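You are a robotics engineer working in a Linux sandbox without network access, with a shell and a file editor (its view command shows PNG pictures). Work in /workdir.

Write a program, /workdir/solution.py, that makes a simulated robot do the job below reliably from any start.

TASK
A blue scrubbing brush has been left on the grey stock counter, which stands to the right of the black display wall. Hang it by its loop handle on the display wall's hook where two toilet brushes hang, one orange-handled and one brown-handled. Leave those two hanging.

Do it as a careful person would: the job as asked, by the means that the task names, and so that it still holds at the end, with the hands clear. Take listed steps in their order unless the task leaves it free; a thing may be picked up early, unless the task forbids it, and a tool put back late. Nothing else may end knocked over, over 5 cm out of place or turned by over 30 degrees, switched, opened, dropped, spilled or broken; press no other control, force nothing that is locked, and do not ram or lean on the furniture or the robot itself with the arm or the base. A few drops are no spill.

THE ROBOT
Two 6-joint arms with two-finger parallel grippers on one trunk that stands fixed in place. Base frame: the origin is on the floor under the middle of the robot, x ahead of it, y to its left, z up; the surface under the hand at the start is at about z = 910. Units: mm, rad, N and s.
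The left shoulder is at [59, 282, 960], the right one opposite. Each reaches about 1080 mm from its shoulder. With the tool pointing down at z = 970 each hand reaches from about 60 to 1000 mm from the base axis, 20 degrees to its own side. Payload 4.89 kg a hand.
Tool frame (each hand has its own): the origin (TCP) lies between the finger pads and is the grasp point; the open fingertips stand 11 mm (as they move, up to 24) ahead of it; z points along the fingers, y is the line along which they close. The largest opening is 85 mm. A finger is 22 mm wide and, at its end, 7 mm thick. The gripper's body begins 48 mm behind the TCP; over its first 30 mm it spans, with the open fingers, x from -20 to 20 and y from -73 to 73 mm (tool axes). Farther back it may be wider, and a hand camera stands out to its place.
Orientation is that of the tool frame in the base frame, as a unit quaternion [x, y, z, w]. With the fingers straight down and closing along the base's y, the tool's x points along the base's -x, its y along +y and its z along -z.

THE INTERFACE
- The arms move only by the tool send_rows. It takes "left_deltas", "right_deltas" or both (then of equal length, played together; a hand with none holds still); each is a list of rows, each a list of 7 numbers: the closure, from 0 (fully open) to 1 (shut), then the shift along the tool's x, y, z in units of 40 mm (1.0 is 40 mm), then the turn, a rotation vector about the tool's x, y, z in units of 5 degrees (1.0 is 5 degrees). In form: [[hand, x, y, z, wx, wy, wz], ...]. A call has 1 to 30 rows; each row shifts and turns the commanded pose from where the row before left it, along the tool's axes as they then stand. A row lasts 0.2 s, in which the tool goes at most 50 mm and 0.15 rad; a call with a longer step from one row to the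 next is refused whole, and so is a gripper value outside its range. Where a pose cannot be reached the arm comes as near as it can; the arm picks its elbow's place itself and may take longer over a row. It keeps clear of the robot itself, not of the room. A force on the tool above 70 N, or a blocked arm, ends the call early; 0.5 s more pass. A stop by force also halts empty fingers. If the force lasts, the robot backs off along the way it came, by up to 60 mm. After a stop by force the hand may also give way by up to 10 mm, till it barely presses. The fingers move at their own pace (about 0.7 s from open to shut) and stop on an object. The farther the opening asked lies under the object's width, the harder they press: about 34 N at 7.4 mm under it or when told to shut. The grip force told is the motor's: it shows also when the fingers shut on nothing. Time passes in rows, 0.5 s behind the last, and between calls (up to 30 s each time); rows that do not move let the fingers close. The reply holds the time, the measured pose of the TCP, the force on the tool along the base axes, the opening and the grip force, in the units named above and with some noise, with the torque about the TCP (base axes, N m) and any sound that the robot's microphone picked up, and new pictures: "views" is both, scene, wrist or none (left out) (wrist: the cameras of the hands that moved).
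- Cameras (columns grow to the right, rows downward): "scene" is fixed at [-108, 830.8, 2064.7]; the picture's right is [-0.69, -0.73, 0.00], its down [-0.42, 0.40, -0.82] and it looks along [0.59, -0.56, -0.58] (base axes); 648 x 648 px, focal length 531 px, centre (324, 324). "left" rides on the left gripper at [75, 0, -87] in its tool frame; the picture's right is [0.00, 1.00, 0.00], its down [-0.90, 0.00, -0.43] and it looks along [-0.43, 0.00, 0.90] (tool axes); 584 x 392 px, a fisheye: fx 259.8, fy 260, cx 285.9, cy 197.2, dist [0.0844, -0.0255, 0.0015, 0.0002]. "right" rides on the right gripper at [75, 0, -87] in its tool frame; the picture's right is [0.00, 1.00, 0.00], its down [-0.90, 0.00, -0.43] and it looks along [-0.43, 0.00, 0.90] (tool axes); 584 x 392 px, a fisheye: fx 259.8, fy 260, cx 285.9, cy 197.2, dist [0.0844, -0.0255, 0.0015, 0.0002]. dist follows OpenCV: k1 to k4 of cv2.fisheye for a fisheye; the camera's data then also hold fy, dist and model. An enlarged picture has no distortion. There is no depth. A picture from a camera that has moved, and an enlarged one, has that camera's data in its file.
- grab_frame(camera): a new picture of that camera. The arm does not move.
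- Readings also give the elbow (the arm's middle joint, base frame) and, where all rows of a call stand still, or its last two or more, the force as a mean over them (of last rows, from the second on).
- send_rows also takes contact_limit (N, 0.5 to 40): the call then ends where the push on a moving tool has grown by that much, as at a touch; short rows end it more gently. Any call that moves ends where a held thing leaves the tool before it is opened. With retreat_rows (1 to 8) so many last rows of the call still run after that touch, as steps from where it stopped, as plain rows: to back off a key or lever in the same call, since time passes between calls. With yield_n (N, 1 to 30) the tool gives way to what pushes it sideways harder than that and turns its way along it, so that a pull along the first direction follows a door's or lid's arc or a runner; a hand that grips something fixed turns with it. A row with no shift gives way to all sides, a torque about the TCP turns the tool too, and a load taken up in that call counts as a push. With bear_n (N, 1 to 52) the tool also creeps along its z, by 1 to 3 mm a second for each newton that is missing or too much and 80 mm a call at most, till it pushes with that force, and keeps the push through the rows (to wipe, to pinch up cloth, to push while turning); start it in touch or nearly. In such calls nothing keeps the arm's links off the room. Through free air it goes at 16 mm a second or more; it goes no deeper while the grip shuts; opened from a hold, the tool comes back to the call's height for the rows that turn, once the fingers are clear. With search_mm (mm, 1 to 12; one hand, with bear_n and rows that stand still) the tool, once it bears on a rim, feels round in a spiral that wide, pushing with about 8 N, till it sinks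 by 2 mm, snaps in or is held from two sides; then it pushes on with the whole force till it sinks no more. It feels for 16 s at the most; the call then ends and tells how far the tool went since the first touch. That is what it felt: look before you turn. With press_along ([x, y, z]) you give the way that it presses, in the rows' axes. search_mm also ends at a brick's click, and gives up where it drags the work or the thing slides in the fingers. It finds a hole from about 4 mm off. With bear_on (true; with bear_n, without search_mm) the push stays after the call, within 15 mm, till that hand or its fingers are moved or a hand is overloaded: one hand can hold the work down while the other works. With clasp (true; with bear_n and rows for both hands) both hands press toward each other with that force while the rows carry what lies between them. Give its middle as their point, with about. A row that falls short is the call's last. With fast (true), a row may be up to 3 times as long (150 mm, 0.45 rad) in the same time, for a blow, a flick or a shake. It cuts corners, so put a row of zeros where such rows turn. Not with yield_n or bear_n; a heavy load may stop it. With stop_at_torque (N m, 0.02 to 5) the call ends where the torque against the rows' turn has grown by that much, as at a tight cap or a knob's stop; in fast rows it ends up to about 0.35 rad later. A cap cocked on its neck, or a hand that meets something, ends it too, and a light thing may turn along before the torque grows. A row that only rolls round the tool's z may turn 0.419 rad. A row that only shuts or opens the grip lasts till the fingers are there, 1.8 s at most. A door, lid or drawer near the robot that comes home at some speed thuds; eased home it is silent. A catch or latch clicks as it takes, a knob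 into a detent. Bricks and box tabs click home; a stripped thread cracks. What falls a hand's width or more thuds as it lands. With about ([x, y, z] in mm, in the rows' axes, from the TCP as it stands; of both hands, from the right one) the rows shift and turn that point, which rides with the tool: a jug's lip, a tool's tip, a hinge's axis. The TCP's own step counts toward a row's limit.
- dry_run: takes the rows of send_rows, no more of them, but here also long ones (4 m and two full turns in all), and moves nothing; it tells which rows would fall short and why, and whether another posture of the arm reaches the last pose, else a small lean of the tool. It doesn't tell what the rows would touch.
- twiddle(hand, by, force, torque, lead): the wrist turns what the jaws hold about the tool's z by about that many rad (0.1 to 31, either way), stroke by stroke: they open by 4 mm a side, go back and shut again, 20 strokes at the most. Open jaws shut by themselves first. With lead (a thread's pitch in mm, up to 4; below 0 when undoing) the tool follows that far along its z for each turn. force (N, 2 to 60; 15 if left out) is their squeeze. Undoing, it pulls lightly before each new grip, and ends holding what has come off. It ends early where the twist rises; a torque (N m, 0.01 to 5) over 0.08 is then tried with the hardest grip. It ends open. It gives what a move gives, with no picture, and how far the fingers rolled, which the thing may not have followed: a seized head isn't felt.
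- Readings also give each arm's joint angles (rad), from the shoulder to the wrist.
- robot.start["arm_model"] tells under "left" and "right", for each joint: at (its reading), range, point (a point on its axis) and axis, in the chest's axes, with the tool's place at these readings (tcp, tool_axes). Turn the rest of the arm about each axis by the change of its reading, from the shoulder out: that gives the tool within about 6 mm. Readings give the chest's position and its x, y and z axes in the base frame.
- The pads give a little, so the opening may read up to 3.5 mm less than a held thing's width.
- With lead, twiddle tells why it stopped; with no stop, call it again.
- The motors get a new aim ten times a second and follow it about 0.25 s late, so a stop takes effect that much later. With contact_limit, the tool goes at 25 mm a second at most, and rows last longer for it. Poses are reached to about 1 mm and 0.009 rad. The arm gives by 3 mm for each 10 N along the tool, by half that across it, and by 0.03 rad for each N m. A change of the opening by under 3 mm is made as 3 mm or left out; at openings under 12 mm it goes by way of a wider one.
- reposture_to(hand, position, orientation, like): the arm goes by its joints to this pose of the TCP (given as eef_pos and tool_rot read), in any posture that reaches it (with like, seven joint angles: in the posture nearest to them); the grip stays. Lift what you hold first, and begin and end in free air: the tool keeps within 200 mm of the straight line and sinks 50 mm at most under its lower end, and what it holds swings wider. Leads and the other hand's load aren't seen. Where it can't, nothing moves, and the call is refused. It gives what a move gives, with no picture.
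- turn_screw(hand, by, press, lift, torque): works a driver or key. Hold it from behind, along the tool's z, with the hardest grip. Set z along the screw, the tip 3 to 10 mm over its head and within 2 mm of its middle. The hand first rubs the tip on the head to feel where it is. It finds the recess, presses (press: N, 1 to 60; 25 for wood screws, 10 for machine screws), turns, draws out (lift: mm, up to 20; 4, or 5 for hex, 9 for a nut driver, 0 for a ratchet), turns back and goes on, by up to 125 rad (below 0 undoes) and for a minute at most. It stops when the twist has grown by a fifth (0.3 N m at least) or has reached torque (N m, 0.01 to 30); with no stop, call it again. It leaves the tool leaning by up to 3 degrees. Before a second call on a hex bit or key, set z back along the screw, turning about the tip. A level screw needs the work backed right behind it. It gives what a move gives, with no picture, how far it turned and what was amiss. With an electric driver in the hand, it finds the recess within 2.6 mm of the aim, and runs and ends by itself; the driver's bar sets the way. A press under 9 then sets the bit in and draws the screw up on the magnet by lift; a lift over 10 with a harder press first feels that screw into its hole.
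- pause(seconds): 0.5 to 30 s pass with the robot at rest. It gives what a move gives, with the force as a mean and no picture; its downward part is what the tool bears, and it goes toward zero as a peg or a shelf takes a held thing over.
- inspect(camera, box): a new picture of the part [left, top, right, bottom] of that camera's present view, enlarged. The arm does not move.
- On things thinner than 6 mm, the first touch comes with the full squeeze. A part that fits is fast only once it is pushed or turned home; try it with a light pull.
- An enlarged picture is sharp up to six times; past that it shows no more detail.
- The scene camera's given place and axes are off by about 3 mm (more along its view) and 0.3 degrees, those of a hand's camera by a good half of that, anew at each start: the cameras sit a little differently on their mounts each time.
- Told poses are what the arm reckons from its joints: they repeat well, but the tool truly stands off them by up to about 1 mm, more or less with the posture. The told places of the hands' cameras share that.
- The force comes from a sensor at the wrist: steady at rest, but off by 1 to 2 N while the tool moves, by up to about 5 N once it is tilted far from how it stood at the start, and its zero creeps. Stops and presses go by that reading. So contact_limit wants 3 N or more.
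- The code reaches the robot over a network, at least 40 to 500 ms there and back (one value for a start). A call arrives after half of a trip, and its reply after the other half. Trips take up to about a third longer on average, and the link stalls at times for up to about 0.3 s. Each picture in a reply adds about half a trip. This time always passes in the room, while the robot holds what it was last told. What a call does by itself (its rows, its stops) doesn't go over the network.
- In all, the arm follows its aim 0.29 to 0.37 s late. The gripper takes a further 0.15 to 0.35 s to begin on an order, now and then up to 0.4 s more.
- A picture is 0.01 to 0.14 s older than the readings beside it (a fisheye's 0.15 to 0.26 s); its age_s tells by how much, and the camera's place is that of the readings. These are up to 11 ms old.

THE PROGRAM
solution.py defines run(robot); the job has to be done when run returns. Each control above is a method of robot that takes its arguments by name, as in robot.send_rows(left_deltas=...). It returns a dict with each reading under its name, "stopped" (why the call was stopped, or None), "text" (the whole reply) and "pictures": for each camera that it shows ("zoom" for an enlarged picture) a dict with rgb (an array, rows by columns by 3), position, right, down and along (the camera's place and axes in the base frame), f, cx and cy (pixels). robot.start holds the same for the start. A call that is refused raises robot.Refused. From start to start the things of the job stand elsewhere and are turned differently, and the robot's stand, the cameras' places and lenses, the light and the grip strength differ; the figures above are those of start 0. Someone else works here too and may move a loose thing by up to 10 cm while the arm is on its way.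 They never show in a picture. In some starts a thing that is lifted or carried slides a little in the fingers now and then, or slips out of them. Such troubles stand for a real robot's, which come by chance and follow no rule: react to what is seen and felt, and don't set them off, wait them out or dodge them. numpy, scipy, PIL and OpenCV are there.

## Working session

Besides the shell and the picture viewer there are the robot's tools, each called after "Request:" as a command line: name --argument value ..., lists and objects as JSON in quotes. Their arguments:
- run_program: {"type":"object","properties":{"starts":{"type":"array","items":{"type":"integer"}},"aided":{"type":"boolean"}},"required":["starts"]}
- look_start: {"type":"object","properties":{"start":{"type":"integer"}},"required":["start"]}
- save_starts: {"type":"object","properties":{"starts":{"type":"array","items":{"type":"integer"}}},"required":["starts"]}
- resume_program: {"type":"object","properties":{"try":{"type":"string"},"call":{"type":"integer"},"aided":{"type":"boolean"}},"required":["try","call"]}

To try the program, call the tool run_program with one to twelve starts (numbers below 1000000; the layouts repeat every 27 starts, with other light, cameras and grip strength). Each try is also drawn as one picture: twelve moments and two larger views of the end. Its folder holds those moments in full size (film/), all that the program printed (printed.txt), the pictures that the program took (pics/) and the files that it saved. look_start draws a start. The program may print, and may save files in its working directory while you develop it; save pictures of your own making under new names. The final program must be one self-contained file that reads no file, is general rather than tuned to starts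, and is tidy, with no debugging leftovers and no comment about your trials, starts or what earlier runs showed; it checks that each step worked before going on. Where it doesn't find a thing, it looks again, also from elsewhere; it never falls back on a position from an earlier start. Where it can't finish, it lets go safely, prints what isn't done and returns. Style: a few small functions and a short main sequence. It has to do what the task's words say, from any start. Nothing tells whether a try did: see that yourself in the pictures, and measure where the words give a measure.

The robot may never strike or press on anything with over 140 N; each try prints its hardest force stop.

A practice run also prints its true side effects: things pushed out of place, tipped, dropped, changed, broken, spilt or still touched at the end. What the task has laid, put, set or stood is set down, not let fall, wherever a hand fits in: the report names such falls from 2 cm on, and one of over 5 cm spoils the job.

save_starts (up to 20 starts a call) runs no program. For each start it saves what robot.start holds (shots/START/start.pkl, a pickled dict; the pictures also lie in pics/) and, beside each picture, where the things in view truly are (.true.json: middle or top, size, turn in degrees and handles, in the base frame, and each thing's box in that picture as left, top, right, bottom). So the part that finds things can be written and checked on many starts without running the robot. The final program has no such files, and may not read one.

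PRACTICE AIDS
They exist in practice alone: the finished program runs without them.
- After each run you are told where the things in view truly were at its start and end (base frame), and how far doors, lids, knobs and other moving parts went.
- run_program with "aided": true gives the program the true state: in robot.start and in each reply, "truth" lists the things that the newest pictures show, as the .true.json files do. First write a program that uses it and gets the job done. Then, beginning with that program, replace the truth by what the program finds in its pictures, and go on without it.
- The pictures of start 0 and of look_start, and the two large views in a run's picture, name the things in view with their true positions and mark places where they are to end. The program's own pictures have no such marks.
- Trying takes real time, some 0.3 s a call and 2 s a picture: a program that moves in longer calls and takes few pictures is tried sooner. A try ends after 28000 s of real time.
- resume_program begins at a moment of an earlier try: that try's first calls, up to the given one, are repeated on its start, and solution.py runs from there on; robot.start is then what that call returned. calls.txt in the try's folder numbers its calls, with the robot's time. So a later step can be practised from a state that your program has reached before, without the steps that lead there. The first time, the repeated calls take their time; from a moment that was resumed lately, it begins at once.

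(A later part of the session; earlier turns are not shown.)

Request:
run_program --starts '[1,2,3,5,9,12]' --aided true

```text
start 1: the program ran to its end; ended at 80 s after 41 calls; force stops 0; side effects: none; picture: runs/008_start1/film.png
truly, at the start (base frame, mm): scrubbing brush middle [455.0, -71.0, 952.0], turned -67.0 degrees; brush hook top [657.0, 599.0, 1659.0], turned -90.0 degrees; rubber stamp middle [550.0, -430.0, 949.0], turned -90.0 degrees; tape dispenser middle [720.0, -250.0, 946.0], turned -96.0 degrees; light switch rocker middle [878.0, -150.0, 1243.0], turned to 7.0 degrees (shut -7.0, open 7.0); delivery card middle [380.0, -470.0, 911.0], turned -86.0 degrees; orange-handled curved toilet brush middle [680.0, 596.0, 1440.0], turned -90.0 degrees; ink pad middle [720.0, -470.0, 918.0], turned -90.0 degrees; brown-handled curved toilet brush middle [777.0, 597.0, 1440.0], turned -90.0 degrees
truly, at the end (base frame, mm): scrubbing brush middle [571.0, 593.0, 1601.0], turned -89.0 degrees; brush hook top [657.0, 599.0, 1659.0], turned -90.0 degrees; brush ticket holder middle [531.0, 607.0, 1754.0], turned to 0.0 degrees (shut 0.0, open 80.0); orange-handled curved toilet brush middle [680.0, 596.0, 1440.0], turned -90.0 degrees; boxed squeegee middle [629.0, 753.0, 1755.0], turned -90.0 degrees; boxed squeegee middle [670.0, 755.0, 1755.0], turned -90.0 degrees; boxed squeegee middle [711.0, 756.0, 1755.0], turned -90.0 degrees; delivery card middle [380.0, -470.0, 911.0], turned -86.0 degrees; brown-handled curved toilet brush middle [777.0, 597.0, 1440.0], turned -90.0 degrees; rubber stamp middle [550.0, -430.0, 949.0], turned -90.0 degrees; boxed squeegee middle [752.0, 756.0, 1755.0], turned -90.0 degrees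; boxed squeegee middle [792.0, 758.0, 1754.0], turned -90.0 degrees
truly, parts that move: light switch rocker turns from -7 (shut) to 7 (open) degrees: 7 at the start, 7 to 7 on the way, 7 at the end; brush ticket holder turns from 0 (shut) to 80 (open) degrees: 0 at the start, 0 to 0 on the way, 0 at the end; squeegee ticket holder turns from 0 (shut) to 120 (open) degrees: 0 at the start, 0 to 0 on the way, 0 at the end; stapler arm turns from 0 (shut) to 9 (open) degrees: -0 at the start, -0 to -0 on the way, -0 at the end; top stock counter drawer slides from 0 (shut) to 475 (open) mm: 0 at the start, 0 to 0 on the way, 0 at the end; second stock counter drawer slides from 0 (shut) to 475 (open) mm: 0 at the start, 0 to 0 on the way, 0 at the end; mop ticket holder turns from 0 (shut) to 120 (open) degrees: 0 at the start, 0 to 0 on the way, 0 at the end
fit_hook 0.73 <[ 500.1  600.3 1656.5] [0. 0. 0.]>
hangs True [69.5  1.9 -0.8]
hangs True [68.4  3.5 -2.8]
The scrubbing brush hangs on the hook.

start 2: the program ran to its end; ended at 109 s after 73 calls; force stops 0; side effects: none; picture: runs/008_start2/film.png
truly, at the start (base frame, mm): scrubbing brush middle [551.0, -286.0, 952.0], turned 38.0 degrees; brush hook top [657.0, 599.0, 1659.0], turned -90.0 degrees; rubber stamp middle [550.0, -430.0, 949.0], turned -90.0 degrees; tape dispenser middle [720.0, -250.0, 946.0], turned -96.0 degrees; light switch rocker middle [878.0, -150.0, 1243.0], turned to 7.0 degrees (shut -7.0, open 7.0); delivery card middle [380.0, -470.0, 911.0], turned -86.0 degrees; orange-handled curved toilet brush middle [680.0, 596.0, 1440.0], turned -90.0 degrees; ink pad middle [720.0, -470.0, 918.0], turned -90.0 degrees; brown-handled curved toilet brush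 middle [777.0, 597.0, 1440.0], turned -90.0 degrees
truly, at the end (base frame, mm): scrubbing brush middle [551.0, -286.0, 952.0], turned 38.0 degrees; brush hook top [657.0, 599.0, 1659.0], turned -90.0 degrees; delivery card middle [380.0, -470.0, 911.0], turned -86.0 degrees; rubber stamp middle [550.0, -430.0, 949.0], turned -90.0 degrees; tape dispenser middle [720.0, -250.0, 946.0], turned -96.0 degrees; light switch rocker middle [878.0, -150.0, 1243.0], turned to 7.0 degrees (shut -7.0, open 7.0)
truly, parts that move: light switch rocker turns from -7 (shut) to 7 (open) degrees: 7 at the start, 7 to 7 on the way, 7 at the end; brush ticket holder turns from 0 (shut) to 80 (open) degrees: 0 at the start, 0 to 0 on the way, 0 at the end; squeegee ticket holder turns from 0 (shut) to 120 (open) degrees: 0 at the start, 0 to 0 on the way, 0 at the end; stapler arm turns from 0 (shut) to 9 (open) degrees: -0 at the start, -0 to -0 on the way, -0 at the end
fit_hook 0.65 <[ 498.9  598.1 1655.1] [0. 0. 1.]>
Trouble: the brush cannot be brought within reach.
Trouble: the brush cannot be brought within reach.
Trouble: the brush cannot be brought within reach.
Trouble: the brush cannot be brought within reach.
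Trouble: the brush cannot be brought within reach.
Trouble: the brush cannot be brought within reach.
Trouble: the brush cannot be brought within reach.
Not done: the scrubbing brush is not seen to hang on the hook.

start 3: the program ran to its end; ended at 117 s after 52 calls; force stops 0; side effects: none; picture: runs/008_start3/film.png
truly, at the start (base frame, mm): scrubbing brush middle [358.0, -67.0, 952.0], turned -82.0 degrees; brush hook top [607.0, 599.0, 1659.0], turned -90.0 degrees; rubber stamp middle [500.0, -430.0, 949.0], turned -90.0 degrees; light switch rocker middle [828.0, -150.0, 1243.0], turned to 7.0 degrees (shut -7.0, open 7.0); tape dispenser middle [670.0, -250.0, 946.0], turned -96.0 degrees; orange-handled curved toilet brush middle [630.0, 596.0, 1440.0], turned -90.0 degrees; ink pad middle [670.0, -470.0, 918.0], turned -90.0 degrees; delivery card middle [330.0, -470.0, 911.0], turned -86.0 degrees; brown-handled curved toilet brush middle [727.0, 597.0, 1440.0], turned -90.0 degrees; stapler arm middle [748.0, -31.0, 951.0], turned to -0.0 degrees (shut 0.0, open 9.0)
truly, at the end (base frame, mm): scrubbing brush middle [522.0, 594.0, 1601.0], turned -88.0 degrees; brush hook top [607.0, 599.0, 1659.0], turned -90.0 degrees; brush ticket holder middle [481.0, 607.0, 1754.0], turned to 0.0 degrees (shut 0.0, open 80.0); orange-handled curved toilet brush middle [630.0, 596.0, 1440.0], turned -90.0 degrees; boxed squeegee middle [579.0, 753.0, 1755.0], turned -90.0 degrees; boxed squeegee middle [620.0, 755.0, 1755.0], turned -90.0 degrees; boxed squeegee middle [661.0, 756.0, 1755.0], turned -90.0 degrees; rubber stamp middle [500.0, -430.0, 949.0], turned -90.0 degrees; brown-handled curved toilet brush middle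 [727.0, 597.0, 1440.0], turned -90.0 degrees; delivery card middle [330.0, -470.0, 911.0], turned -86.0 degrees; boxed squeegee middle [702.0, 756.0, 1755.0], turned -90.0 degrees; squeegee ticket holder middle [390.0, 754.0, 1910.0], turned to 0.0 degrees (shut 0.0, open 120.0); boxed squeegee middle [742.0, 758.0, 1754.0], turned -90.0 degrees; measuring jug middle [640.0, -730.0, 982.0], turned 110.0 degrees; ink pad middle [670.0, -470.0, 918.0], turned -90.0 degrees
truly, parts that move: light switch rocker turns from -7 (shut) to 7 (open) degrees: 7 at the start, 7 to 7 on the way, 7 at the end; stapler arm turns from 0 (shut) to 9 (open) degrees: -0 at the start, -0 to -0 on the way, -0 at the end; brush ticket holder turns from 0 (shut) to 80 (open) degrees: 0 at the start, 0 to 0 on the way, 0 at the end; squeegee ticket holder turns from 0 (shut) to 120 (open) degrees: 0 at the start, 0 to 0 on the way, 0 at the end; top stock counter drawer slides from 0 (shut) to 475 (open) mm: 0 at the start, 0 to 0 on the way, 0 at the end; second stock counter drawer slides from 0 (shut) to 475 (open) mm: 0 at the start, 0 to 0 on the way, 0 at the end; mop ticket holder turns from 0 (shut) to 120 (open) degrees: 0 at the start, 0 to 0 on the way, 0 at the end
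fit_hook 0.76 <[ 450.8  599.4 1656.8] [0. 0. 0.]>
Trouble: the brush is no longer where it was.
hangs True [69.8  0.8 -0.7]
hangs True [69.2  3.5 -1.9]
The scrubbing brush hangs on the hook.

start 5: the program ran to its end; ended at 85 s after 41 calls; force stops 0; side effects: none; picture: runs/008_start5/film.png
truly, at the start (base frame, mm): scrubbing brush middle [293.0, 46.0, 952.0], turned 17.0 degrees; brush hook top [607.0, 599.0, 1659.0], turned -90.0 degrees; rubber stamp middle [500.0, -430.0, 949.0], turned -90.0 degrees; light switch rocker middle [828.0, -150.0, 1243.0], turned to 7.0 degrees (shut -7.0, open 7.0); tape dispenser middle [670.0, -250.0, 946.0], turned -96.0 degrees; orange-handled curved toilet brush middle [630.0, 596.0, 1440.0], turned -90.0 degrees; ink pad middle [670.0, -470.0, 918.0], turned -90.0 degrees; delivery card middle [330.0, -470.0, 911.0], turned -86.0 degrees; brown-handled curved toilet brush middle [727.0, 597.0, 1440.0], turned -90.0 degrees
truly, at the end (base frame, mm): scrubbing brush middle [522.0, 594.0, 1601.0], turned -91.0 degrees; brush hook top [607.0, 599.0, 1659.0], turned -90.0 degrees; brush ticket holder middle [481.0, 607.0, 1754.0], turned to 0.0 degrees (shut 0.0, open 80.0); orange-handled curved toilet brush middle [630.0, 596.0, 1440.0], turned -90.0 degrees; boxed squeegee middle [579.0, 753.0, 1755.0], turned -90.0 degrees; boxed squeegee middle [620.0, 755.0, 1755.0], turned -90.0 degrees; boxed squeegee middle [661.0, 756.0, 1755.0], turned -90.0 degrees; rubber stamp middle [500.0, -430.0, 949.0], turned -90.0 degrees; brown-handled curved toilet brush middle [727.0, 597.0, 1440.0], turned -90.0 degrees; delivery card middle [330.0, -470.0, 911.0], turned -86.0 degrees; boxed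 squeegee middle [702.0, 756.0, 1755.0], turned -90.0 degrees; squeegee ticket holder middle [390.0, 754.0, 1910.0], turned to 0.0 degrees (shut 0.0, open 120.0); boxed squeegee middle [742.0, 758.0, 1754.0], turned -90.0 degrees; measuring jug middle [640.0, -730.0, 982.0], turned 110.0 degrees; ink pad middle [670.0, -470.0, 918.0], turned -90.0 degrees
truly, parts that move: light switch rocker turns from -7 (shut) to 7 (open) degrees: 7 at the start, 7 to 7 on the way, 7 at the end; brush ticket holder turns from 0 (shut) to 80 (open) degrees: 0 at the start, 0 to 0 on the way, 0 at the end; squeegee ticket holder turns from 0 (shut) to 120 (open) degrees: 0 at the start, 0 to 0 on the way, 0 at the end; stapler arm turns from 0 (shut) to 9 (open) degrees: -0 at the start, -0 to -0 on the way, -0 at the end; top stock counter drawer slides from 0 (shut) to 475 (open) mm: 0 at the start, 0 to 0 on the way, 0 at the end; second stock counter drawer slides from 0 (shut) to 475 (open) mm: 0 at the start, 0 to 0 on the way, 0 at the end; mop ticket holder turns from 0 (shut) to 120 (open) degrees: 0 at the start, 0 to 0 on the way, 0 at the end
fit_hook 0.74 <[ 453.4  598.9 1656.6] [0. 0. 0.]>
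hangs True [69.6  1.   0.1]
hangs True [70.1  2.6 -0. ]
The scrubbing brush hangs on the hook.

start 9: the program ran to its end; ended at 84 s after 41 calls; force stops 0; side effects: none; picture: runs/008_start9/film.png
truly, at the start (base frame, mm): scrubbing brush middle [379.0, 35.0, 952.0], turned -166.0 degrees; brush hook top [607.0, 599.0, 1659.0], turned -90.0 degrees; rubber stamp middle [500.0, -430.0, 949.0], turned -90.0 degrees; light switch rocker middle [828.0, -150.0, 1243.0], turned to 7.0 degrees (shut -7.0, open 7.0); tape dispenser middle [670.0, -250.0, 946.0], turned -96.0 degrees; orange-handled curved toilet brush middle [630.0, 596.0, 1440.0], turned -90.0 degrees; ink pad middle [670.0, -470.0, 918.0], turned -90.0 degrees; stapler arm middle [680.0, -61.0, 951.0], turned to -0.0 degrees (shut 0.0, open 9.0); stapler middle [680.0, -60.0, 926.0], turned -78.0 degrees; delivery card middle [330.0, -470.0, 911.0], turned -86.0 degrees; brown-handled curved toilet brush middle [727.0, 597.0, 1440.0], turned -90.0 degrees
truly, at the end (base frame, mm): scrubbing brush middle [523.0, 593.0, 1601.0], turned -91.0 degrees; brush hook top [607.0, 599.0, 1659.0], turned -90.0 degrees; brush ticket holder middle [481.0, 607.0, 1754.0], turned to 0.0 degrees (shut 0.0, open 80.0); orange-handled curved toilet brush middle [630.0, 596.0, 1440.0], turned -90.0 degrees; boxed squeegee middle [579.0, 753.0, 1755.0], turned -90.0 degrees; boxed squeegee middle [620.0, 755.0, 1755.0], turned -90.0 degrees; boxed squeegee middle [661.0, 756.0, 1755.0], turned -90.0 degrees; rubber stamp middle [500.0, -430.0, 949.0], turned -90.0 degrees; brown-handled curved toilet brush middle [727.0, 597.0, 1440.0], turned -90.0 degrees; delivery card middle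 [330.0, -470.0, 911.0], turned -86.0 degrees; boxed squeegee middle [702.0, 756.0, 1755.0], turned -90.0 degrees; boxed squeegee middle [742.0, 758.0, 1754.0], turned -90.0 degrees; measuring jug middle [640.0, -730.0, 982.0], turned 110.0 degrees; ink pad middle [670.0, -470.0, 918.0], turned -90.0 degrees
truly, parts that move: light switch rocker turns from -7 (shut) to 7 (open) degrees: 7 at the start, 7 to 7 on the way, 7 at the end; stapler arm turns from 0 (shut) to 9 (open) degrees: -0 at the start, -0 to -0 on the way, -0 at the end; brush ticket holder turns from 0 (shut) to 80 (open) degrees: 0 at the start, 0 to 0 on the way, 0 at the end; squeegee ticket holder turns from 0 (shut) to 120 (open) degrees: 0 at the start, 0 to 0 on the way, 0 at the end; top stock counter drawer slides from 0 (shut) to 475 (open) mm: 0 at the start, 0 to 0 on the way, 0 at the end; second stock counter drawer slides from 0 (shut) to 475 (open) mm: 0 at the start, 0 to 0 on the way, 0 at the end; mop ticket holder turns from 0 (shut) to 120 (open) degrees: 0 at the start, 0 to 0 on the way, 0 at the end
fit_hook 0.67 <[ 453.   598.4 1657.9] [0. 0. 0.]>
hangs True [70.8  0.7  0.8]
hangs True [69.2  3.2 -0.5]
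The scrubbing brush hangs on the hook.

start 12: the program ran to its end; ended at 91 s after 42 calls; force stops 0; side effects: none; picture: runs/008_start12/film.png
truly, at the start (base frame, mm): scrubbing brush middle [360.0, -152.0, 952.0], turned -166.0 degrees; brush hook top [657.0, 649.0, 1659.0], turned -90.0 degrees; rubber stamp middle [550.0, -380.0, 949.0], turned -90.0 degrees; delivery card middle [380.0, -420.0, 911.0], turned -86.0 degrees; tape dispenser middle [720.0, -200.0, 946.0], turned -96.0 degrees; ink pad middle [720.0, -420.0, 918.0], turned -90.0 degrees; light switch rocker middle [878.0, -100.0, 1243.0], turned to 7.0 degrees (shut -7.0, open 7.0); stapler arm middle [730.0, 64.0, 951.0], turned to -0.0 degrees (shut 0.0, open 9.0); orange-handled curved toilet brush middle [680.0, 646.0, 1440.0], turned -90.0 degrees; stapler middle [730.0, 65.0, 926.0], turned -78.0 degrees
truly, at the end (base frame, mm): scrubbing brush middle [572.0, 643.0, 1601.0], turned -90.0 degrees; brush hook top [657.0, 649.0, 1659.0], turned -90.0 degrees; brush ticket holder middle [531.0, 657.0, 1754.0], turned to 0.0 degrees (shut 0.0, open 80.0); orange-handled curved toilet brush middle [680.0, 646.0, 1440.0], turned -90.0 degrees; boxed squeegee middle [629.0, 803.0, 1755.0], turned -90.0 degrees; boxed squeegee middle [670.0, 805.0, 1755.0], turned -90.0 degrees; boxed squeegee middle [711.0, 806.0, 1755.0], turned -90.0 degrees; brown-handled curved toilet brush middle [777.0, 647.0, 1440.0], turned -90.0 degrees; delivery card middle [380.0, -420.0, 911.0], turned -86.0 degrees; boxed squeegee middle [752.0, 806.0, 1755.0], turned -90.0 degrees; rubber stamp middle [550.0, -380.0, 949.0], turned -90.0 degrees; boxed squeegee middle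 [792.0, 808.0, 1754.0], turned -90.0 degrees; measuring jug middle [690.0, -680.0, 982.0], turned 110.0 degrees
truly, parts that move: light switch rocker turns from -7 (shut) to 7 (open) degrees: 7 at the start, 7 to 7 on the way, 7 at the end; stapler arm turns from 0 (shut) to 9 (open) degrees: -0 at the start, -0 to -0 on the way, -0 at the end; brush ticket holder turns from 0 (shut) to 80 (open) degrees: 0 at the start, 0 to 0 on the way, 0 at the end; squeegee ticket holder turns from 0 (shut) to 120 (open) degrees: 0 at the start, 0 to 0 on the way, 0 at the end; top stock counter drawer slides from 0 (shut) to 475 (open) mm: 0 at the start, 0 to 0 on the way, 0 at the end; second stock counter drawer slides from 0 (shut) to 475 (open) mm: 0 at the start, 0 to 0 on the way, 0 at the end; mop ticket holder turns from 0 (shut) to 120 (open) degrees: 0 at the start, 0 to 0 on the way, 0 at the end
fit_hook 0.71 <[ 500.9  647.6 1656.1] [0. 0. 1.]>
hangs True [70.3  0.5  2.8]
hangs True [69.4  1.2  1.6]
The scrubbing brush hangs on the hook.
```

```bash
cd /workdir && wc -l core.py && cat core.py
```

```text
684 core.py
"""Hang the blue scrubbing brush on the hook that carries the two toilet brushes.

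Poses are 4 x 4 matrices in the base frame, lengths are in mm.
Brush frame: origin under the middle of the bristles, x to the pointed end, z to the handle.
Hook frame: origin on the rod's axis under its tip, x along the rod to the wall, z up.
"""
import cv2
import numpy as np
from numpy.linalg import inv, norm
from scipy.ndimage import map_coordinates
from scipy.spatial.transform import Rotation


class Failed(Exception):
    """A step did not work."""


# ---------------------------------------------------------------- poses

def shift(x=0.0, y=0.0, z=0.0):
    pose = np.eye(4)
    pose[:3, 3] = x, y, z
    return pose


def turn(x=0.0, y=0.0, z=0.0):
    """Rotation by a rotation vector in degrees."""
    pose = np.eye(4)
    pose[:3, :3] = Rotation.from_rotvec([x, y, z], degrees=True).as_matrix()
    return pose


def offset(step):
    return shift(*step[:3]) @ turn(*step[3:])


def between(a, b):
    """Shift and turn (degrees) that lead from pose a to pose b, in the axes of a."""
    step = inv(a) @ b
    return np.r_[step[:3, 3], Rotation.from_matrix(step[:3, :3]).as_rotvec(degrees=True)]


def near(a, b, mm, degrees):
    step = between(a, b)
    return norm(step[:3]) <= mm and norm(step[3:]) <= degrees


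def apply(pose, points):
    return np.asarray(points, float) @ pose[:3, :3].T + pose[:3, 3]


def unit(v):
    return v / norm(v, axis=-1, keepdims=True)


def viewpoint(eye, target, camera_side):
    """Tool pose that puts the hand's camera at eye, looking at target."""
    z = unit(np.subtract(target, eye))
    y = unit(np.cross(z, camera_side))
    camera = shift(*eye)
    camera[:3, :3] = np.c_[np.cross(y, z), y, z]
    return camera @ inv(shift(75, 0, -87) @ turn(y=-25.5))


# ---------------------------------------------------------------- arms

class Arm:
    JOINTS = [0, 1, 3, 4, 5, 6]
    BASE = (60, 420, 960)
    UPPER, LOWER, ASIDE, WRIST, HAND = 425, 392, 134, 100, 242
    # Elbow up and wrist unflipped, as at the start, with a margin to the singular postures.
    LOW = np.array([-1.5, -1.0, 0.3, -1.0, 0.35, -3.0])
    HIGH = np.array([1.6, 1.3, 2.6, 4.6, 2.56, 3.0])

    def __init__(self, robot, side):
        self.robot, self.side = robot, side
        self.mirror = np.diag([1, 1 if side == "left" else -1, 1, 1])
        self.closure = 0.0
        self.held = None        # pose of the tool on the brush while it is gripped
        self.taken_from = None  # where that brush stood
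        self.read(robot.start)
        self.home = self.pose

    def read(self, reply):
        self.pose = shift(*reply[self.side + "_eef_pos"])
        self.pose[:3, :3] = Rotation.from_quat(reply[self.side + "_tool_rot"]).as_matrix()
        self.joints = np.array(reply[self.side + "_joint angles"])[self.JOINTS]
        self.width = reply[self.side + "_gripper_width"]
        self.force = np.array(reply[self.side + "_wrist_force"])

    def forward(self, joints):
        """Tool pose at these joint angles."""
        pan, lift, elbow, pitch, wave, roll = np.degrees(joints)
        pose = (shift(*self.BASE) @ turn(z=-pan) @ turn(y=lift) @ shift(z=self.UPPER)
                @ turn(y=elbow) @ shift(z=self.LOWER) @ turn(y=-pitch)
                @ shift(self.WRIST, -self.ASIDE) @ turn(x=wave - 90) @ turn(z=roll)
                @ turn(y=180) @ shift(z=self.HAND))
        return self.mirror @ pose @ self.mirror

    def solve(self, goal):
        """Joint angles that reach the goal, or None."""
        x, y, z, place = (self.mirror @ goal @ self.mirror)[:3].T
        wrist = place - self.HAND * z - self.BASE
        with np.errstate(invalid="ignore"):
            pan = -np.arctan2(wrist[1], wrist[0]) - np.arcsin(self.ASIDE / norm(wrist[:2]))
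            ahead, across = (np.cos(pan), -np.sin(pan), 0), (np.sin(pan), np.cos(pan), 0)
            link = unit(np.cross(z, across))
            out, up = (wrist - self.WRIST * link) @ ahead, wrist[2] - self.WRIST * link[2]
            elbow = np.arccos((out ** 2 + up ** 2 - self.UPPER ** 2 - self.LOWER ** 2)
                              / (2 * self.UPPER * self.LOWER))
            lift = np.arctan2(out, up) - np.angle(self.UPPER + self.LOWER * np.exp(1j * elbow))
            joints = np.array([pan, lift, elbow, lift + elbow + np.arctan2(link[2], link @ ahead),
                               np.arccos(-z @ across), np.arctan2(-link @ y, -link @ x)])
        return joints if np.all((joints > self.LOW) & (joints < self.HIGH)) else None

    def reaches(self, *goals):
        return all(self.solve(goal) is not None for goal in goals)

    def send(self, steps, **options):
        """Play steps (mm and degrees); returns why the arm stopped early, or None."""
        rows = [[self.closure, *(step / [40, 40, 40, 5, 5, 5]).tolist()] for step in steps]
        for i in range(0, len(rows), 30):
            reply = self.robot.send_rows(**{self.side + "_deltas": rows[i:i + 30]}, **options)
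            self.read(reply)
            if reply["stopped"]:
                return reply["stopped"]
        return None

    def follow(self, path, **options):
        return self.send([between(a, b) for a, b in zip([self.pose] + path, path)], **options)

    def line(self, goal, pace=20.0, **options):
        """Go straight to the goal at pace mm a row."""
        step = between(self.pose, goal)
        count = int(max(norm(step[:3]) / pace, norm(step[3:]) / 5)) + 1
        path = [self.pose @ offset(step * (i + 1) / count) for i in range(count)]
        return self.follow(path, **options)

    def swing(self, goal):
        """Go to the goal through free air, with all joints turning smoothly."""
        end = self.solve(goal)
        if end is None:
            raise Failed(f"a pose is out of the {self.side} arm's reach")
        for count in range(2, 150, 2):
            shares = (1 - np.cos(np.linspace(0, np.pi, count + 1)[1:-1])) / 2
            path = [self.forward(self.joints + s * (end - self.joints)) for s in shares] + [goal]
            if all(near(a, b, 42, 7.5) for a, b in zip([self.pose] + path, path)):
                break
        stopped = self.follow(path)
        if stopped or not near(self.pose, goal, 15, 5):
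            raise Failed(f"the {self.side} arm did not get there: {stopped}")

    def grip(self, opening):
        self.closure = 1 - opening / 85
        self.send(np.zeros((2, 6)))


# ---------------------------------------------------------------- cameras

def axes(pic):
    return np.array([pic["right"], pic["down"], pic["along"]])


def bent(pic, angle):
    """Distance from the picture's centre, in focal lengths, of a ray at this angle."""
    if pic.get("model") != "fisheye":
        return np.tan(np.minimum(angle, 1.55))
    return angle * np.polyval([*pic["dist"][::-1], 1], angle ** 2)


def project(pic, points):
    local = (np.asarray(points, float) - pic["position"]) @ axes(pic).T
    off_axis = norm(local[..., :2], axis=-1, keepdims=True) + 1e-9
    flat = local[..., :2] / off_axis * bent(pic, np.arctan2(off_axis, local[..., 2:]))
    return flat * [pic["f"], pic.get("fy", pic["f"])] + [pic["cx"], pic["cy"]]


def rays(pic, pixels):
    flat = (np.asarray(pixels) - [pic["cx"], pic["cy"]]) / [pic["f"], pic.get("fy", pic["f"])]
    radius = norm(flat, axis=-1, keepdims=True) + 1e-9
    table = np.linspace(0, 1.5, 3000)
    angle = np.interp(radius, bent(pic, table), table)
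    return np.concatenate([flat / radius * np.sin(angle), np.cos(angle)], -1) @ axes(pic)


def sample(image, pixels, outside=0.0):
    return map_coordinates(image, [pixels[..., 1], pixels[..., 0]], np.float32, 1, cval=outside)


def snap(robot, camera):
    return robot.grab_frame(camera=camera)["pictures"][camera]


def enlarge(robot, camera, pic, points):
    """Enlarged picture of the part of pic that shows the points."""
    pixels = project(pic, points)
    size = np.array(pic["rgb"].shape[1::-1])
    low = np.clip(pixels.min(0) - 10, 0, size - 40)
    high = np.clip(pixels.max(0) + 10, low + 40, size)
    return robot.inspect(camera=camera, box=[int(v) for v in (*low, *high)])["pictures"]["zoom"]


def colours(pic):
    return cv2.split(cv2.GaussianBlur(pic["rgb"].astype(np.float32), (0, 0), 1.0))


def blobs(mask, least):
    """Masks of the largest connected parts."""
    _, labels, stats, _ = cv2.connectedComponentsWithStats(mask.astype(np.uint8))
    order = 1 + np.argsort(-stats[1:, cv2.CC_STAT_AREA])[:6]
    return [labels == i for i in order if stats[i, cv2.CC_STAT_AREA] >= least]


def pixels_of(mask):
    return np.argwhere(mask)[:, ::-1]


def thinned(items, count):
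    return items[np.linspace(0, len(items) - 1, min(count, len(items))).astype(int)]


# ---------------------------------------------------------------- seeing the brush

COUNTER_Z = 910.0
GRID_CORNER = np.array([-130, -80, -25])
BAR_WIDTH = 26.0


def brush_field():
    """Signed distance to the brush's blue parts (plate and handle) on a 1 mm grid."""
    def outside(polygon, first, second):
        outline = np.float32(polygon)
        return np.float32([[-cv2.pointPolygonTest(outline, (a, b), True) for b in second]
                           for a in first])

    x, y, z = (np.arange(a, b, dtype=np.float32) for a, b in zip(GRID_CORNER, (131, 81, 136)))
    side = [(-69.7, 12), (37.8, 19.6), (50.1, 16.5)]
    rim = outside(side + [(69.7, 0)] + [(a, -b) for a, b in side[::-1]], x, y)[..., None] - 11.6
    face = np.abs(z - 30.1) - 4.7
    plate = np.hypot(rim.clip(0), face.clip(0)) + np.maximum(rim, face).clip(None, 0)
    arch = outside([(-45.7, 30), (-46.9, 56.9), (29.5, 56.9), (38.1, 30)], x, z)[:, None] - 18.8
    a, b = arch / 9.3, y[:, None] / (BAR_WIDTH / 2) + 1e-4
    handle = np.hypot(a, b) * (np.hypot(a, b) - 1) / np.hypot(a / 9.3, b / (BAR_WIDTH / 2))
    return np.minimum(plate, np.maximum(handle, 32 - z))


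FIELD = brush_field()
BODY = np.random.default_rng(0).permutation(np.argwhere(FIELD < -1.5))[:400] + GRID_CORNER
MIDDLE = BODY.mean(0)


def distance(brush, points):
    """Signed distance of the points from the brush at this pose."""
    cells = apply(inv(brush), points) - GRID_CORNER
    return map_coordinates(FIELD, np.moveaxis(cells, -1, 0), float, 1, mode="nearest")


def blue(pic):
    r, g, b = colours(pic)
    mask = (b - g > 0.04 * (b + g) + 2) & (b - g > 0.8 * (g - r)) & (b > r)
    return cv2.medianBlur(mask.astype(np.uint8), 3)


def grazing(pic, sight, brush):
    """For each ray, the point that lies nearest to, or deepest in, the brush."""
    centre = sight @ (apply(brush, MIDDLE) - pic["position"])
    depths = centre[:, None] + np.arange(-90, 90, 1.5)
    points = pic["position"] + sight[:, None] * depths[..., None]
    return points[np.arange(len(sight)), distance(brush, points).argmin(1)]


def outline(pic, mask):
    """Points on the mask's border, each moved to where the colour changes."""
    contours, _ = cv2.findContours(mask, cv2.RETR_EXTERNAL, cv2.CHAIN_APPROX_NONE)
    edge = thinned(np.vstack(contours)[:, 0], 250)
    slopes = np.gradient(cv2.GaussianBlur(np.float32(mask), (0, 0), 2))[::-1]
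    outward = unit(1e-9 - np.stack([sample(slope, edge) for slope in slopes], -1))
    across = edge[:, None] + outward[:, None] * np.arange(-3, 4)[:, None]
    profile = np.stack([sample(plane, across) for plane in cv2.split(pic["rgb"])], -1)
    profile -= profile[:, -1:]
    inside = (profile * profile[:, :1]).sum(-1) / ((profile[:, :1] ** 2).sum(-1) + 1)
    return edge + outward * (inside.clip(0, 1).sum(1, keepdims=True) - 3.5)


def fit_brush(pic, guess, stiffness, pivot=np.eye(4), hidden=None):
    """Move the guess till the brush's outline matches the blue one; returns match and pose."""
    def moved(step):
        return guess @ pivot @ offset(step) @ inv(pivot)

    mask = blue(pic)
    in_view = np.pad(np.ones(np.subtract(mask.shape, 6), bool), 3)
    if hidden is not None:
        in_view &= ~hidden
    parts = [part for part in blobs(mask, 30)
             if sample(part, project(pic, apply(guess, BODY))).mean() > 0.01]
    edge = outline(pic, np.uint8(sum(parts))) if parts else np.zeros((0, 2))
    sight = rays(pic, edge[sample(in_view, edge) > 0.5])
    if len(sight) < 20:
        return 0.0, guess
    step = np.zeros(6)
    for scale in np.geomspace(15, 0.8, 24):
        points = grazing(pic, sight, moved(step))
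        gap = distance(moved(step), points)
        slope = np.array([distance(moved(step + d), points)
                          - distance(moved(step - d), points) for d in np.eye(6) / 4]) * 2
        weighted = slope / (1 + (gap / scale) ** 2)
        change = np.linalg.solve(weighted @ slope.T + np.diag(stiffness + scale / 50),
                                 weighted @ gap + stiffness * step)
        step -= change / max(1, np.abs(change).max() / 10)
    brush = moved(step)
    pixel = norm(brush[:3, 3] - pic["position"]) / pic["f"]
    on_edge = np.abs(distance(brush, grazing(pic, sight, brush))) < 1 + pixel
    body = project(pic, apply(brush, BODY))
    covered = sample(mask * in_view, body).sum() / max(sample(in_view, body).sum(), len(BODY) / 3)
    return on_edge.mean() * covered, brush


def fingers(pic, arm):
    """The part of the hand camera's picture that the gripper may hide."""
    hidden = np.zeros(pic["rgb"].shape[:2], np.uint8)
    pad = arm.width / 2 - 3
    for side in (1, -1):
        for box in (((-14, 14), (pad, pad + 22), (-25, 25)), ((-21, 21), (pad, 75), (-60, -20))):
            corners = np.stack(np.meshgrid(*box), -1).reshape(-1, 3) * (1, side, 1)
            hull = cv2.convexHull(np.int32(project(pic, apply(arm.pose, corners))))
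            cv2.fillConvexPoly(hidden, hull, 1)
    return hidden > 0


ON_COUNTER = np.array([0, 0, 10, 100, 100, 0.0])
IN_HAND = np.array([0.02, 0.2, 0.05, 2, 0.05, 10])
ON_HOOK = np.array([0.02, 0.02, 0.02, 2, 0.05, 2])


def spot_brush(pic):
    """Best match and pose of the brush on the counter in this picture."""
    mask, fits = blue(pic), [(0.0, None)]
    for part in blobs(mask, 60):
        sight = rays(pic, thinned(pixels_of(part), 150))
        sight = sight[sight[:, 2] < -0.3]
        if not len(sight):
            continue
        rise = COUNTER_Z + MIDDLE[2] - pic["position"][2]
        places = pic["position"] + sight * rise / sight[:, 2:]
        yaws = np.arange(0, 360, 10)
        shapes = np.array([apply(turn(z=yaw), BODY[:80] - MIDDLE) for yaw in yaws])
        cover = sample(part, project(pic, places[:, None, None] + shapes)).mean(-1)
        i, j = np.unravel_index(cover.argmax(), cover.shape)
        if cover[i, j] > 0.5:
            for yaw in (yaws[j], yaws[j] + 180):
                guess = shift(*places[i]) @ turn(z=yaw) @ shift(*-MIDDLE)
                fits.append(fit_brush(pic, guess, ON_COUNTER))
    return max(fits, key=lambda fit: fit[0])


# ---------------------------------------------------------------- seeing the hook

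ROD_RADIUS = 2.5
BEND = 20.0         # the rod is straight from here on; before, it rises to the tip
TIP_RISE = 10.0
TICKET_ARM = 44.0   # height of the second rod, which carries the price ticket


def orange_handles(pic):
    """Direction and angular size of each orange patch that lies on a white card."""
    r, g, b = colours(pic)
    orange = (r > 80) & (b < 0.55 * r) & (g - b > 0.25 * (r - b)) & (g - b < 0.8 * (r - b))
    found = []
    for part in blobs(orange, 50):
        around = cv2.dilate(np.uint8(part), np.ones((13, 13), np.uint8)) > part
        white = np.minimum(r, b)[around] > 0.55 * np.median(r[part])
        if white.mean() > 0.4:
            found.append((rays(pic, pixels_of(part).mean(0)), np.sqrt(part.sum()) / pic["f"]))
    return found


def locate_handle(first, second):
    """Middle of the toilet brush's orange handle from two pictures, or None."""
    for a, size_a in orange_handles(first):
        for b, size_b in orange_handles(second):
            base = np.subtract(second["position"], first["position"])
            depths = np.linalg.lstsq(np.c_[a, -b], base, rcond=None)[0]
            sizes = depths * [size_a, size_b]
            if norm(np.c_[a, -b] @ depths - base) < 25 and np.all((sizes > 18) & (sizes < 60)):
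                return second["position"] + depths[1] * b
    return None


def wire_contrast(pics, poses, wires):
    """For each pose, how clearly (0 to 1) the pictures show both edges of these straight wires."""
    spots = [np.linspace(a, b, int(norm(np.subtract(b, a)) / 6) + 2) for a, b in wires]
    ways = np.vstack([unit(np.gradient(s, axis=0)) for s in spots])
    points = np.array([apply(pose, np.vstack(spots)) for pose in poses])
    ways = np.array([ways @ pose[:3, :3].T for pose in poses])
    total = 0
    for pic in pics:
        planes = np.sqrt(colours(pic))
        sideways = unit(np.cross(ways, points - pic["position"]))
        for side in (sideways, -sideways):
            inner, outer = (project(pic, points + side * (ROD_RADIUS + d)) for d in (-1, 1))
            jump = norm([sample(p, outer, np.nan) - sample(p, inner, np.nan) for p in planes], axis=0)
            total += np.tanh(np.nan_to_num(jump) / 4).mean(1)
    return total / (2 * len(pics))


def fit_hook(pics, eye):
    """Match and pose of the hook that runs through the toilet brush's eye."""
    def best(poses, wires, absent=None):
        score = wire_contrast(pics, poses, wires)
        if absent:
            score -= 0.5 * wire_contrast(pics, poses, absent)
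        return score.max(), poses[score.argmax()]

    rods = [((-45, 0, z), (45, 0, z)) for z in (0, TICKET_ARM)]
    line = shift(*eye) @ shift(-75)
    for mm, degrees, count in ((18, 6, 25), (2, 2, 11)):
        steps = np.linspace(-mm, mm, count)
        turns = [turn(z=yaw) for yaw in np.linspace(-degrees, degrees, 5)]
        straight, line = best([line @ shift(0, y, z) @ t for y in steps for z in steps for t in turns], rods)
    ends = [((1, 0, TIP_RISE - 0.5), (BEND - 6, 0, 3)), ((18, 1, 48), (11, 3, 59)),
            ((11, 3, 59), (11, 4, 72))]
    beyond = [((-12, 0, z), (6, 0, z)) for z in (0, TICKET_ARM)]
    tip, hook = best([line @ shift(x) for x in np.arange(-220, -20)], ends, beyond)
    return min(straight, tip), hook


def aim(arm, eye, target):
    """Bring the hand's camera to eye, about upright, and point it at target."""
    for lean in (0.5, 0.0, 1.5, -0.5):
        goal = viewpoint(eye, target, (lean, 0, 1))
        if arm.reaches(goal):
            arm.swing(goal)
            return True
    return False


def find_toilet_brush(robot, arm):
    """Rough place of the eye by which the orange-handled brush hangs."""
    pics = [robot.start["pictures"]["scene"]]
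    for eye, way in (((380, 330, 1520), (5, 6, 1)), ((380, 300, 1420), (6, 5, 2)),
                     ((360, 380, 1450), (4, 6, 3))):
        if aim(arm, eye, np.add(eye, way)):
            pics.append(snap(robot, arm.side))
            for earlier in pics[-2::-1]:
                handle = locate_handle(earlier, pics[-1])
                if handle is not None:
                    return handle + (4, 2, 50)
    raise Failed("the orange-handled toilet brush was not found")


def find_hook(robot, arm):
    eye, pics = find_toilet_brush(robot, arm), []
    for place in ((-235, -165, -130), (-245, -205, -5), (-260, -150, -70), (-200, -200, -90)):
        if aim(arm, eye + place, eye + (-130, 0, 10)):
            region = eye + [(x, 0, z) for x in (-220, -10) for z in (-20, 70)]
            pics.append(enlarge(robot, arm.side, snap(robot, arm.side), region))
        if len(pics) >= 2:
            match, hook = fit_hook(pics, eye)
            if match > 0.3:
                return hook
    raise Failed("the hook's tip was not found")


# ---------------------------------------------------------------- at the counter

# Tool poses in the brush frame. Leaning sideways keeps the hand off the forearm at the hook.
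GRASP = shift(5, 0, 75) @ turn(x=30) @ turn(y=180)
UPRIGHT_GRASPS = [shift(0, 0, 75) @ turn(z=yaw) @ turn(y=180) for yaw in (0, 180)]
HOVER = 110.0
OPENING = 60.0


def raised(pose, height=HOVER):
    return shift(z=height) @ pose


def can_take(arm, tool):
    return arm.reaches(*(raised(tool, z) @ turn(z=yaw) for z in (0, HOVER) for yaw in (-4, 4)))


def park(arm):
    """Move the hand up and out to its own side."""
    arm.swing(arm.mirror @ shift(400, 540, 1260) @ arm.mirror @ turn(y=180))


def find_brush(robot, arm):
    for x, y in ((400, -100), (480, -220), (340, 0)):
        arm.swing(viewpoint((x, y, 1330), (x + 70, y - 20, COUNTER_Z), (-1, 0, 0)))
        for camera in (arm.side, "scene"):
            match, brush = spot_brush(snap(robot, camera))
            if match > 0.65:
                return brush
    raise Failed("the scrubbing brush is not to be seen on the counter")


def look_closely(robot, arm, guess, stiffness, pivot=np.eye(4)):
    pic = snap(robot, arm.side)
    return fit_brush(pic, guess, stiffness, pivot, fingers(pic, arm))


def holds(arm):
    return arm.held is not None and 10 < arm.width < BAR_WIDTH + 10


def check_grip(robot, arm):
    """Measure anew how the brush sits in the fingers."""
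    for _ in range(2):
        match, brush = look_closely(robot, arm, arm.pose @ inv(arm.held), IN_HAND, arm.held)
        if match > 0.4 and holds(arm):
            arm.held = inv(brush) @ arm.pose
            return
    raise Failed("the brush is not seen in the hand")


def pick_up(robot, arm, brush, grasp):
    """Take the brush by its bar, watching on the way down that it stays where it was."""
    arm.closure = 1 - OPENING / 85
    arm.swing(raised(brush @ grasp))
    for height, leeway in ((45, 25), (0, 8), (None, 6)):
        match, seen = look_closely(robot, arm, brush, ON_COUNTER)
        if match < 0.5 or not near(brush, seen, leeway, leeway):
            raise Failed("the brush is no longer where it was")
        brush = seen
        if height is not None and arm.line(raised(brush @ grasp, height), contact_limit=8):
            raise Failed("the hand met something above the brush")
    arm.held, arm.taken_from = inv(brush) @ arm.pose, brush
    arm.grip(0)
    if not holds(arm) or arm.line(raised(arm.pose), 12):
        raise Failed("the brush did not come up")
    check_grip(robot, arm)
    if not near(grasp, arm.held, 15, 20):
        raise Failed("the brush sits askew in the fingers")


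def set_down(arm, place):
    """Lower the held brush till the counter bears it."""
    arm.swing(raised(place @ arm.held))
    arm.line(raised(place @ arm.held, 12), contact_limit=6)
    arm.line(raised(place @ arm.held, -6), 1.5, contact_limit=4)


def let_go(arm):
    arm.held = None
    arm.grip(OPENING)
    arm.line(raised(arm.pose, max(0, COUNTER_Z + 75 + HOVER - arm.pose[2, 3])))


def bare_spots(pic, brush):
    """Places with nothing but counter, or the brush itself, around them; nearest first."""
    lab = cv2.cvtColor(cv2.medianBlur(pic["rgb"], 9), cv2.COLOR_RGB2LAB).astype(np.float32)
    disc = np.array([(x, y, 0) for x in range(-100, 101, 10) for y in range(-100, 101, 10)
                     if np.hypot(x, y) <= 100])
    usual = [np.median(sample(plane, project(pic, brush[:3, 3] + disc))) for plane in cv2.split(lab)]
    bare = np.uint8(norm((lab - usual) / (55, 12, 12), axis=-1) < 1)
    box = np.stack(np.meshgrid((-100, 100), (-55, 55), (0, 90)), -1).reshape(-1, 3)
    cv2.fillConvexPoly(bare, cv2.convexHull(np.int32(project(pic, apply(brush, box)))), 1)
    spots = [brush[:3, 3] + (x, y, 0) for x in range(-270, 271, 30) for y in range(-270, 271, 30)]
    spots = [spot for spot in spots if sample(bare, project(pic, spot + disc)).mean() > 0.985]
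    return sorted(spots, key=lambda spot: norm(spot - brush[:3, 3]))


def pass_over(robot, giver, taker, brush):
    """With one hand, set the brush down where and how the other one can take it."""
    def handy(place):
        return all(can_take(taker, shift(25, -25) @ place @ turn(z=yaw) @ GRASP)
                   for yaw in (-20, -10, 0, 10, 20))

    plans = ((grasp, place)
             for spot in bare_spots(snap(robot, taker.side), brush)
             for yaw in (0, 30, -30, 60, -60, 90, -90, 135, -135)
             for place in [shift(*spot - brush[:3, 3]) @ brush @ turn(z=yaw)] if handy(place)
             for grasp in UPRIGHT_GRASPS
             if can_take(giver, brush @ grasp) and can_take(giver, place @ grasp))
    grasp, place = next(plans, (None, None))
    if grasp is None:
        raise Failed("the brush cannot be brought within reach")
    park(taker)
    pick_up(robot, giver, brush, grasp)
    set_down(giver, place)
    let_go(giver)


# ---------------------------------------------------------------- at the hook

# Where the rod lies in the loop of the hanging brush, and that brush's pose on the rod.
SEAT = np.array([-54.0, 0.0, 56.0])
HANGING = turn(x=-20) @ turn(x=90) @ turn(z=-90) @ shift(*-SEAT)
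# Way of the seat (along the rod, above it): over the tip, then on under the ticket arm.
BELOW_HOOK = (-80, -110)
THREADING = ((-65, 22), (-5, 22), (28, 10.5), (70, 9.5))


def at_hook(arm, hook, x, z):
    return hook @ shift(x, 0, z) @ HANGING @ arm.held


def thread(robot, arm, hook):
    """Lead the loop onto the rod; after a touch, go back a stage and measure again."""
    stage = 0
    for _ in range(12):
        check_grip(robot, arm)
        goal = at_hook(arm, hook, *THREADING[stage])
        if arm.line(goal, 5, contact_limit=5):
            stage = max(stage - 1, 0)
        elif near(arm.pose, goal, 3, 3):
            stage += 1
        if stage == len(THREADING):
            return
    raise Failed("the loop did not go onto the hook")


def lower_onto_rod(robot, arm, hook):
    check_grip(robot, arm)
    for _ in range(2):
        touched = arm.line(at_hook(arm, hook, THREADING[-1][0], -10), 1, contact_limit=3.5)
        check_grip(robot, arm)
        if touched and hangs(arm.pose @ inv(arm.held), hook):
            return
    raise Failed("the rod was not felt in the loop")


def hangs(brush, hook):
    """Whether the rod's straight part runs through the loop and the loop is down on it."""
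    x, y, z = apply(inv(hook) @ brush, SEAT)
    return x > BEND + BAR_WIDTH / 2 and abs(y) < 16 and abs(z) < 7


def hang(robot, arm, hook):
    if not arm.reaches(*(at_hook(arm, hook, *stage) for stage in THREADING)):
        raise Failed("the hook is out of reach with this grip")
    arm.swing(at_hook(arm, hook, *BELOW_HOOK))
    try:
        arm.line(at_hook(arm, hook, *THREADING[0]))
        thread(robot, arm, hook)
        lower_onto_rod(robot, arm, hook)
    except Failed:
        along = apply(inv(hook) @ arm.pose @ inv(arm.held), SEAT)[0]
        for x, z in THREADING[::-1]:
            if x < along + 5:
                arm.line(at_hook(arm, hook, x, z), 5, contact_limit=15)
        arm.line(at_hook(arm, hook, *BELOW_HOOK))
        raise


def release(robot, arm, hook):
    """Open the hand and draw it clear; returns whether the brush is seen to hang."""
    brush, arm.held = arm.pose @ inv(arm.held), None
    arm.grip(OPENING + 10)
    arm.line(arm.pose @ shift(z=-70), 10)
    for _ in range(3):
        robot.pause(seconds=1)
        match, seen = look_closely(robot, arm, brush, ON_HOOK, shift(*SEAT))
        arm.line(shift(-25, 0, -15) @ arm.pose)
        if match > 0.4 and hangs(seen, hook):
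            return True
    return False


# ---------------------------------------------------------------- the job

def run(robot):
    left, right = Arm(robot, "left"), Arm(robot, "right")
    hook = None
    for _ in range(7):
        try:
            park(right)
            if hook is None:
                hook = find_hook(robot, left)
            brush = find_brush(robot, left)
            if not can_take(left, brush @ GRASP):
                pass_over(robot, right, left, brush)
                continue
            pick_up(robot, left, brush, GRASP)
            hang(robot, left, hook)
            if release(robot, left, hook):
                print("The scrubbing brush hangs on the hook.")
                return
        except Failed as trouble:
            print(f"Trouble: {trouble}.")
            for arm in (left, right):
                if holds(arm):
                    set_down(arm, arm.taken_from)
                let_go(arm)
    print("Not done: the scrubbing brush is not seen to hang on the hook.")
```

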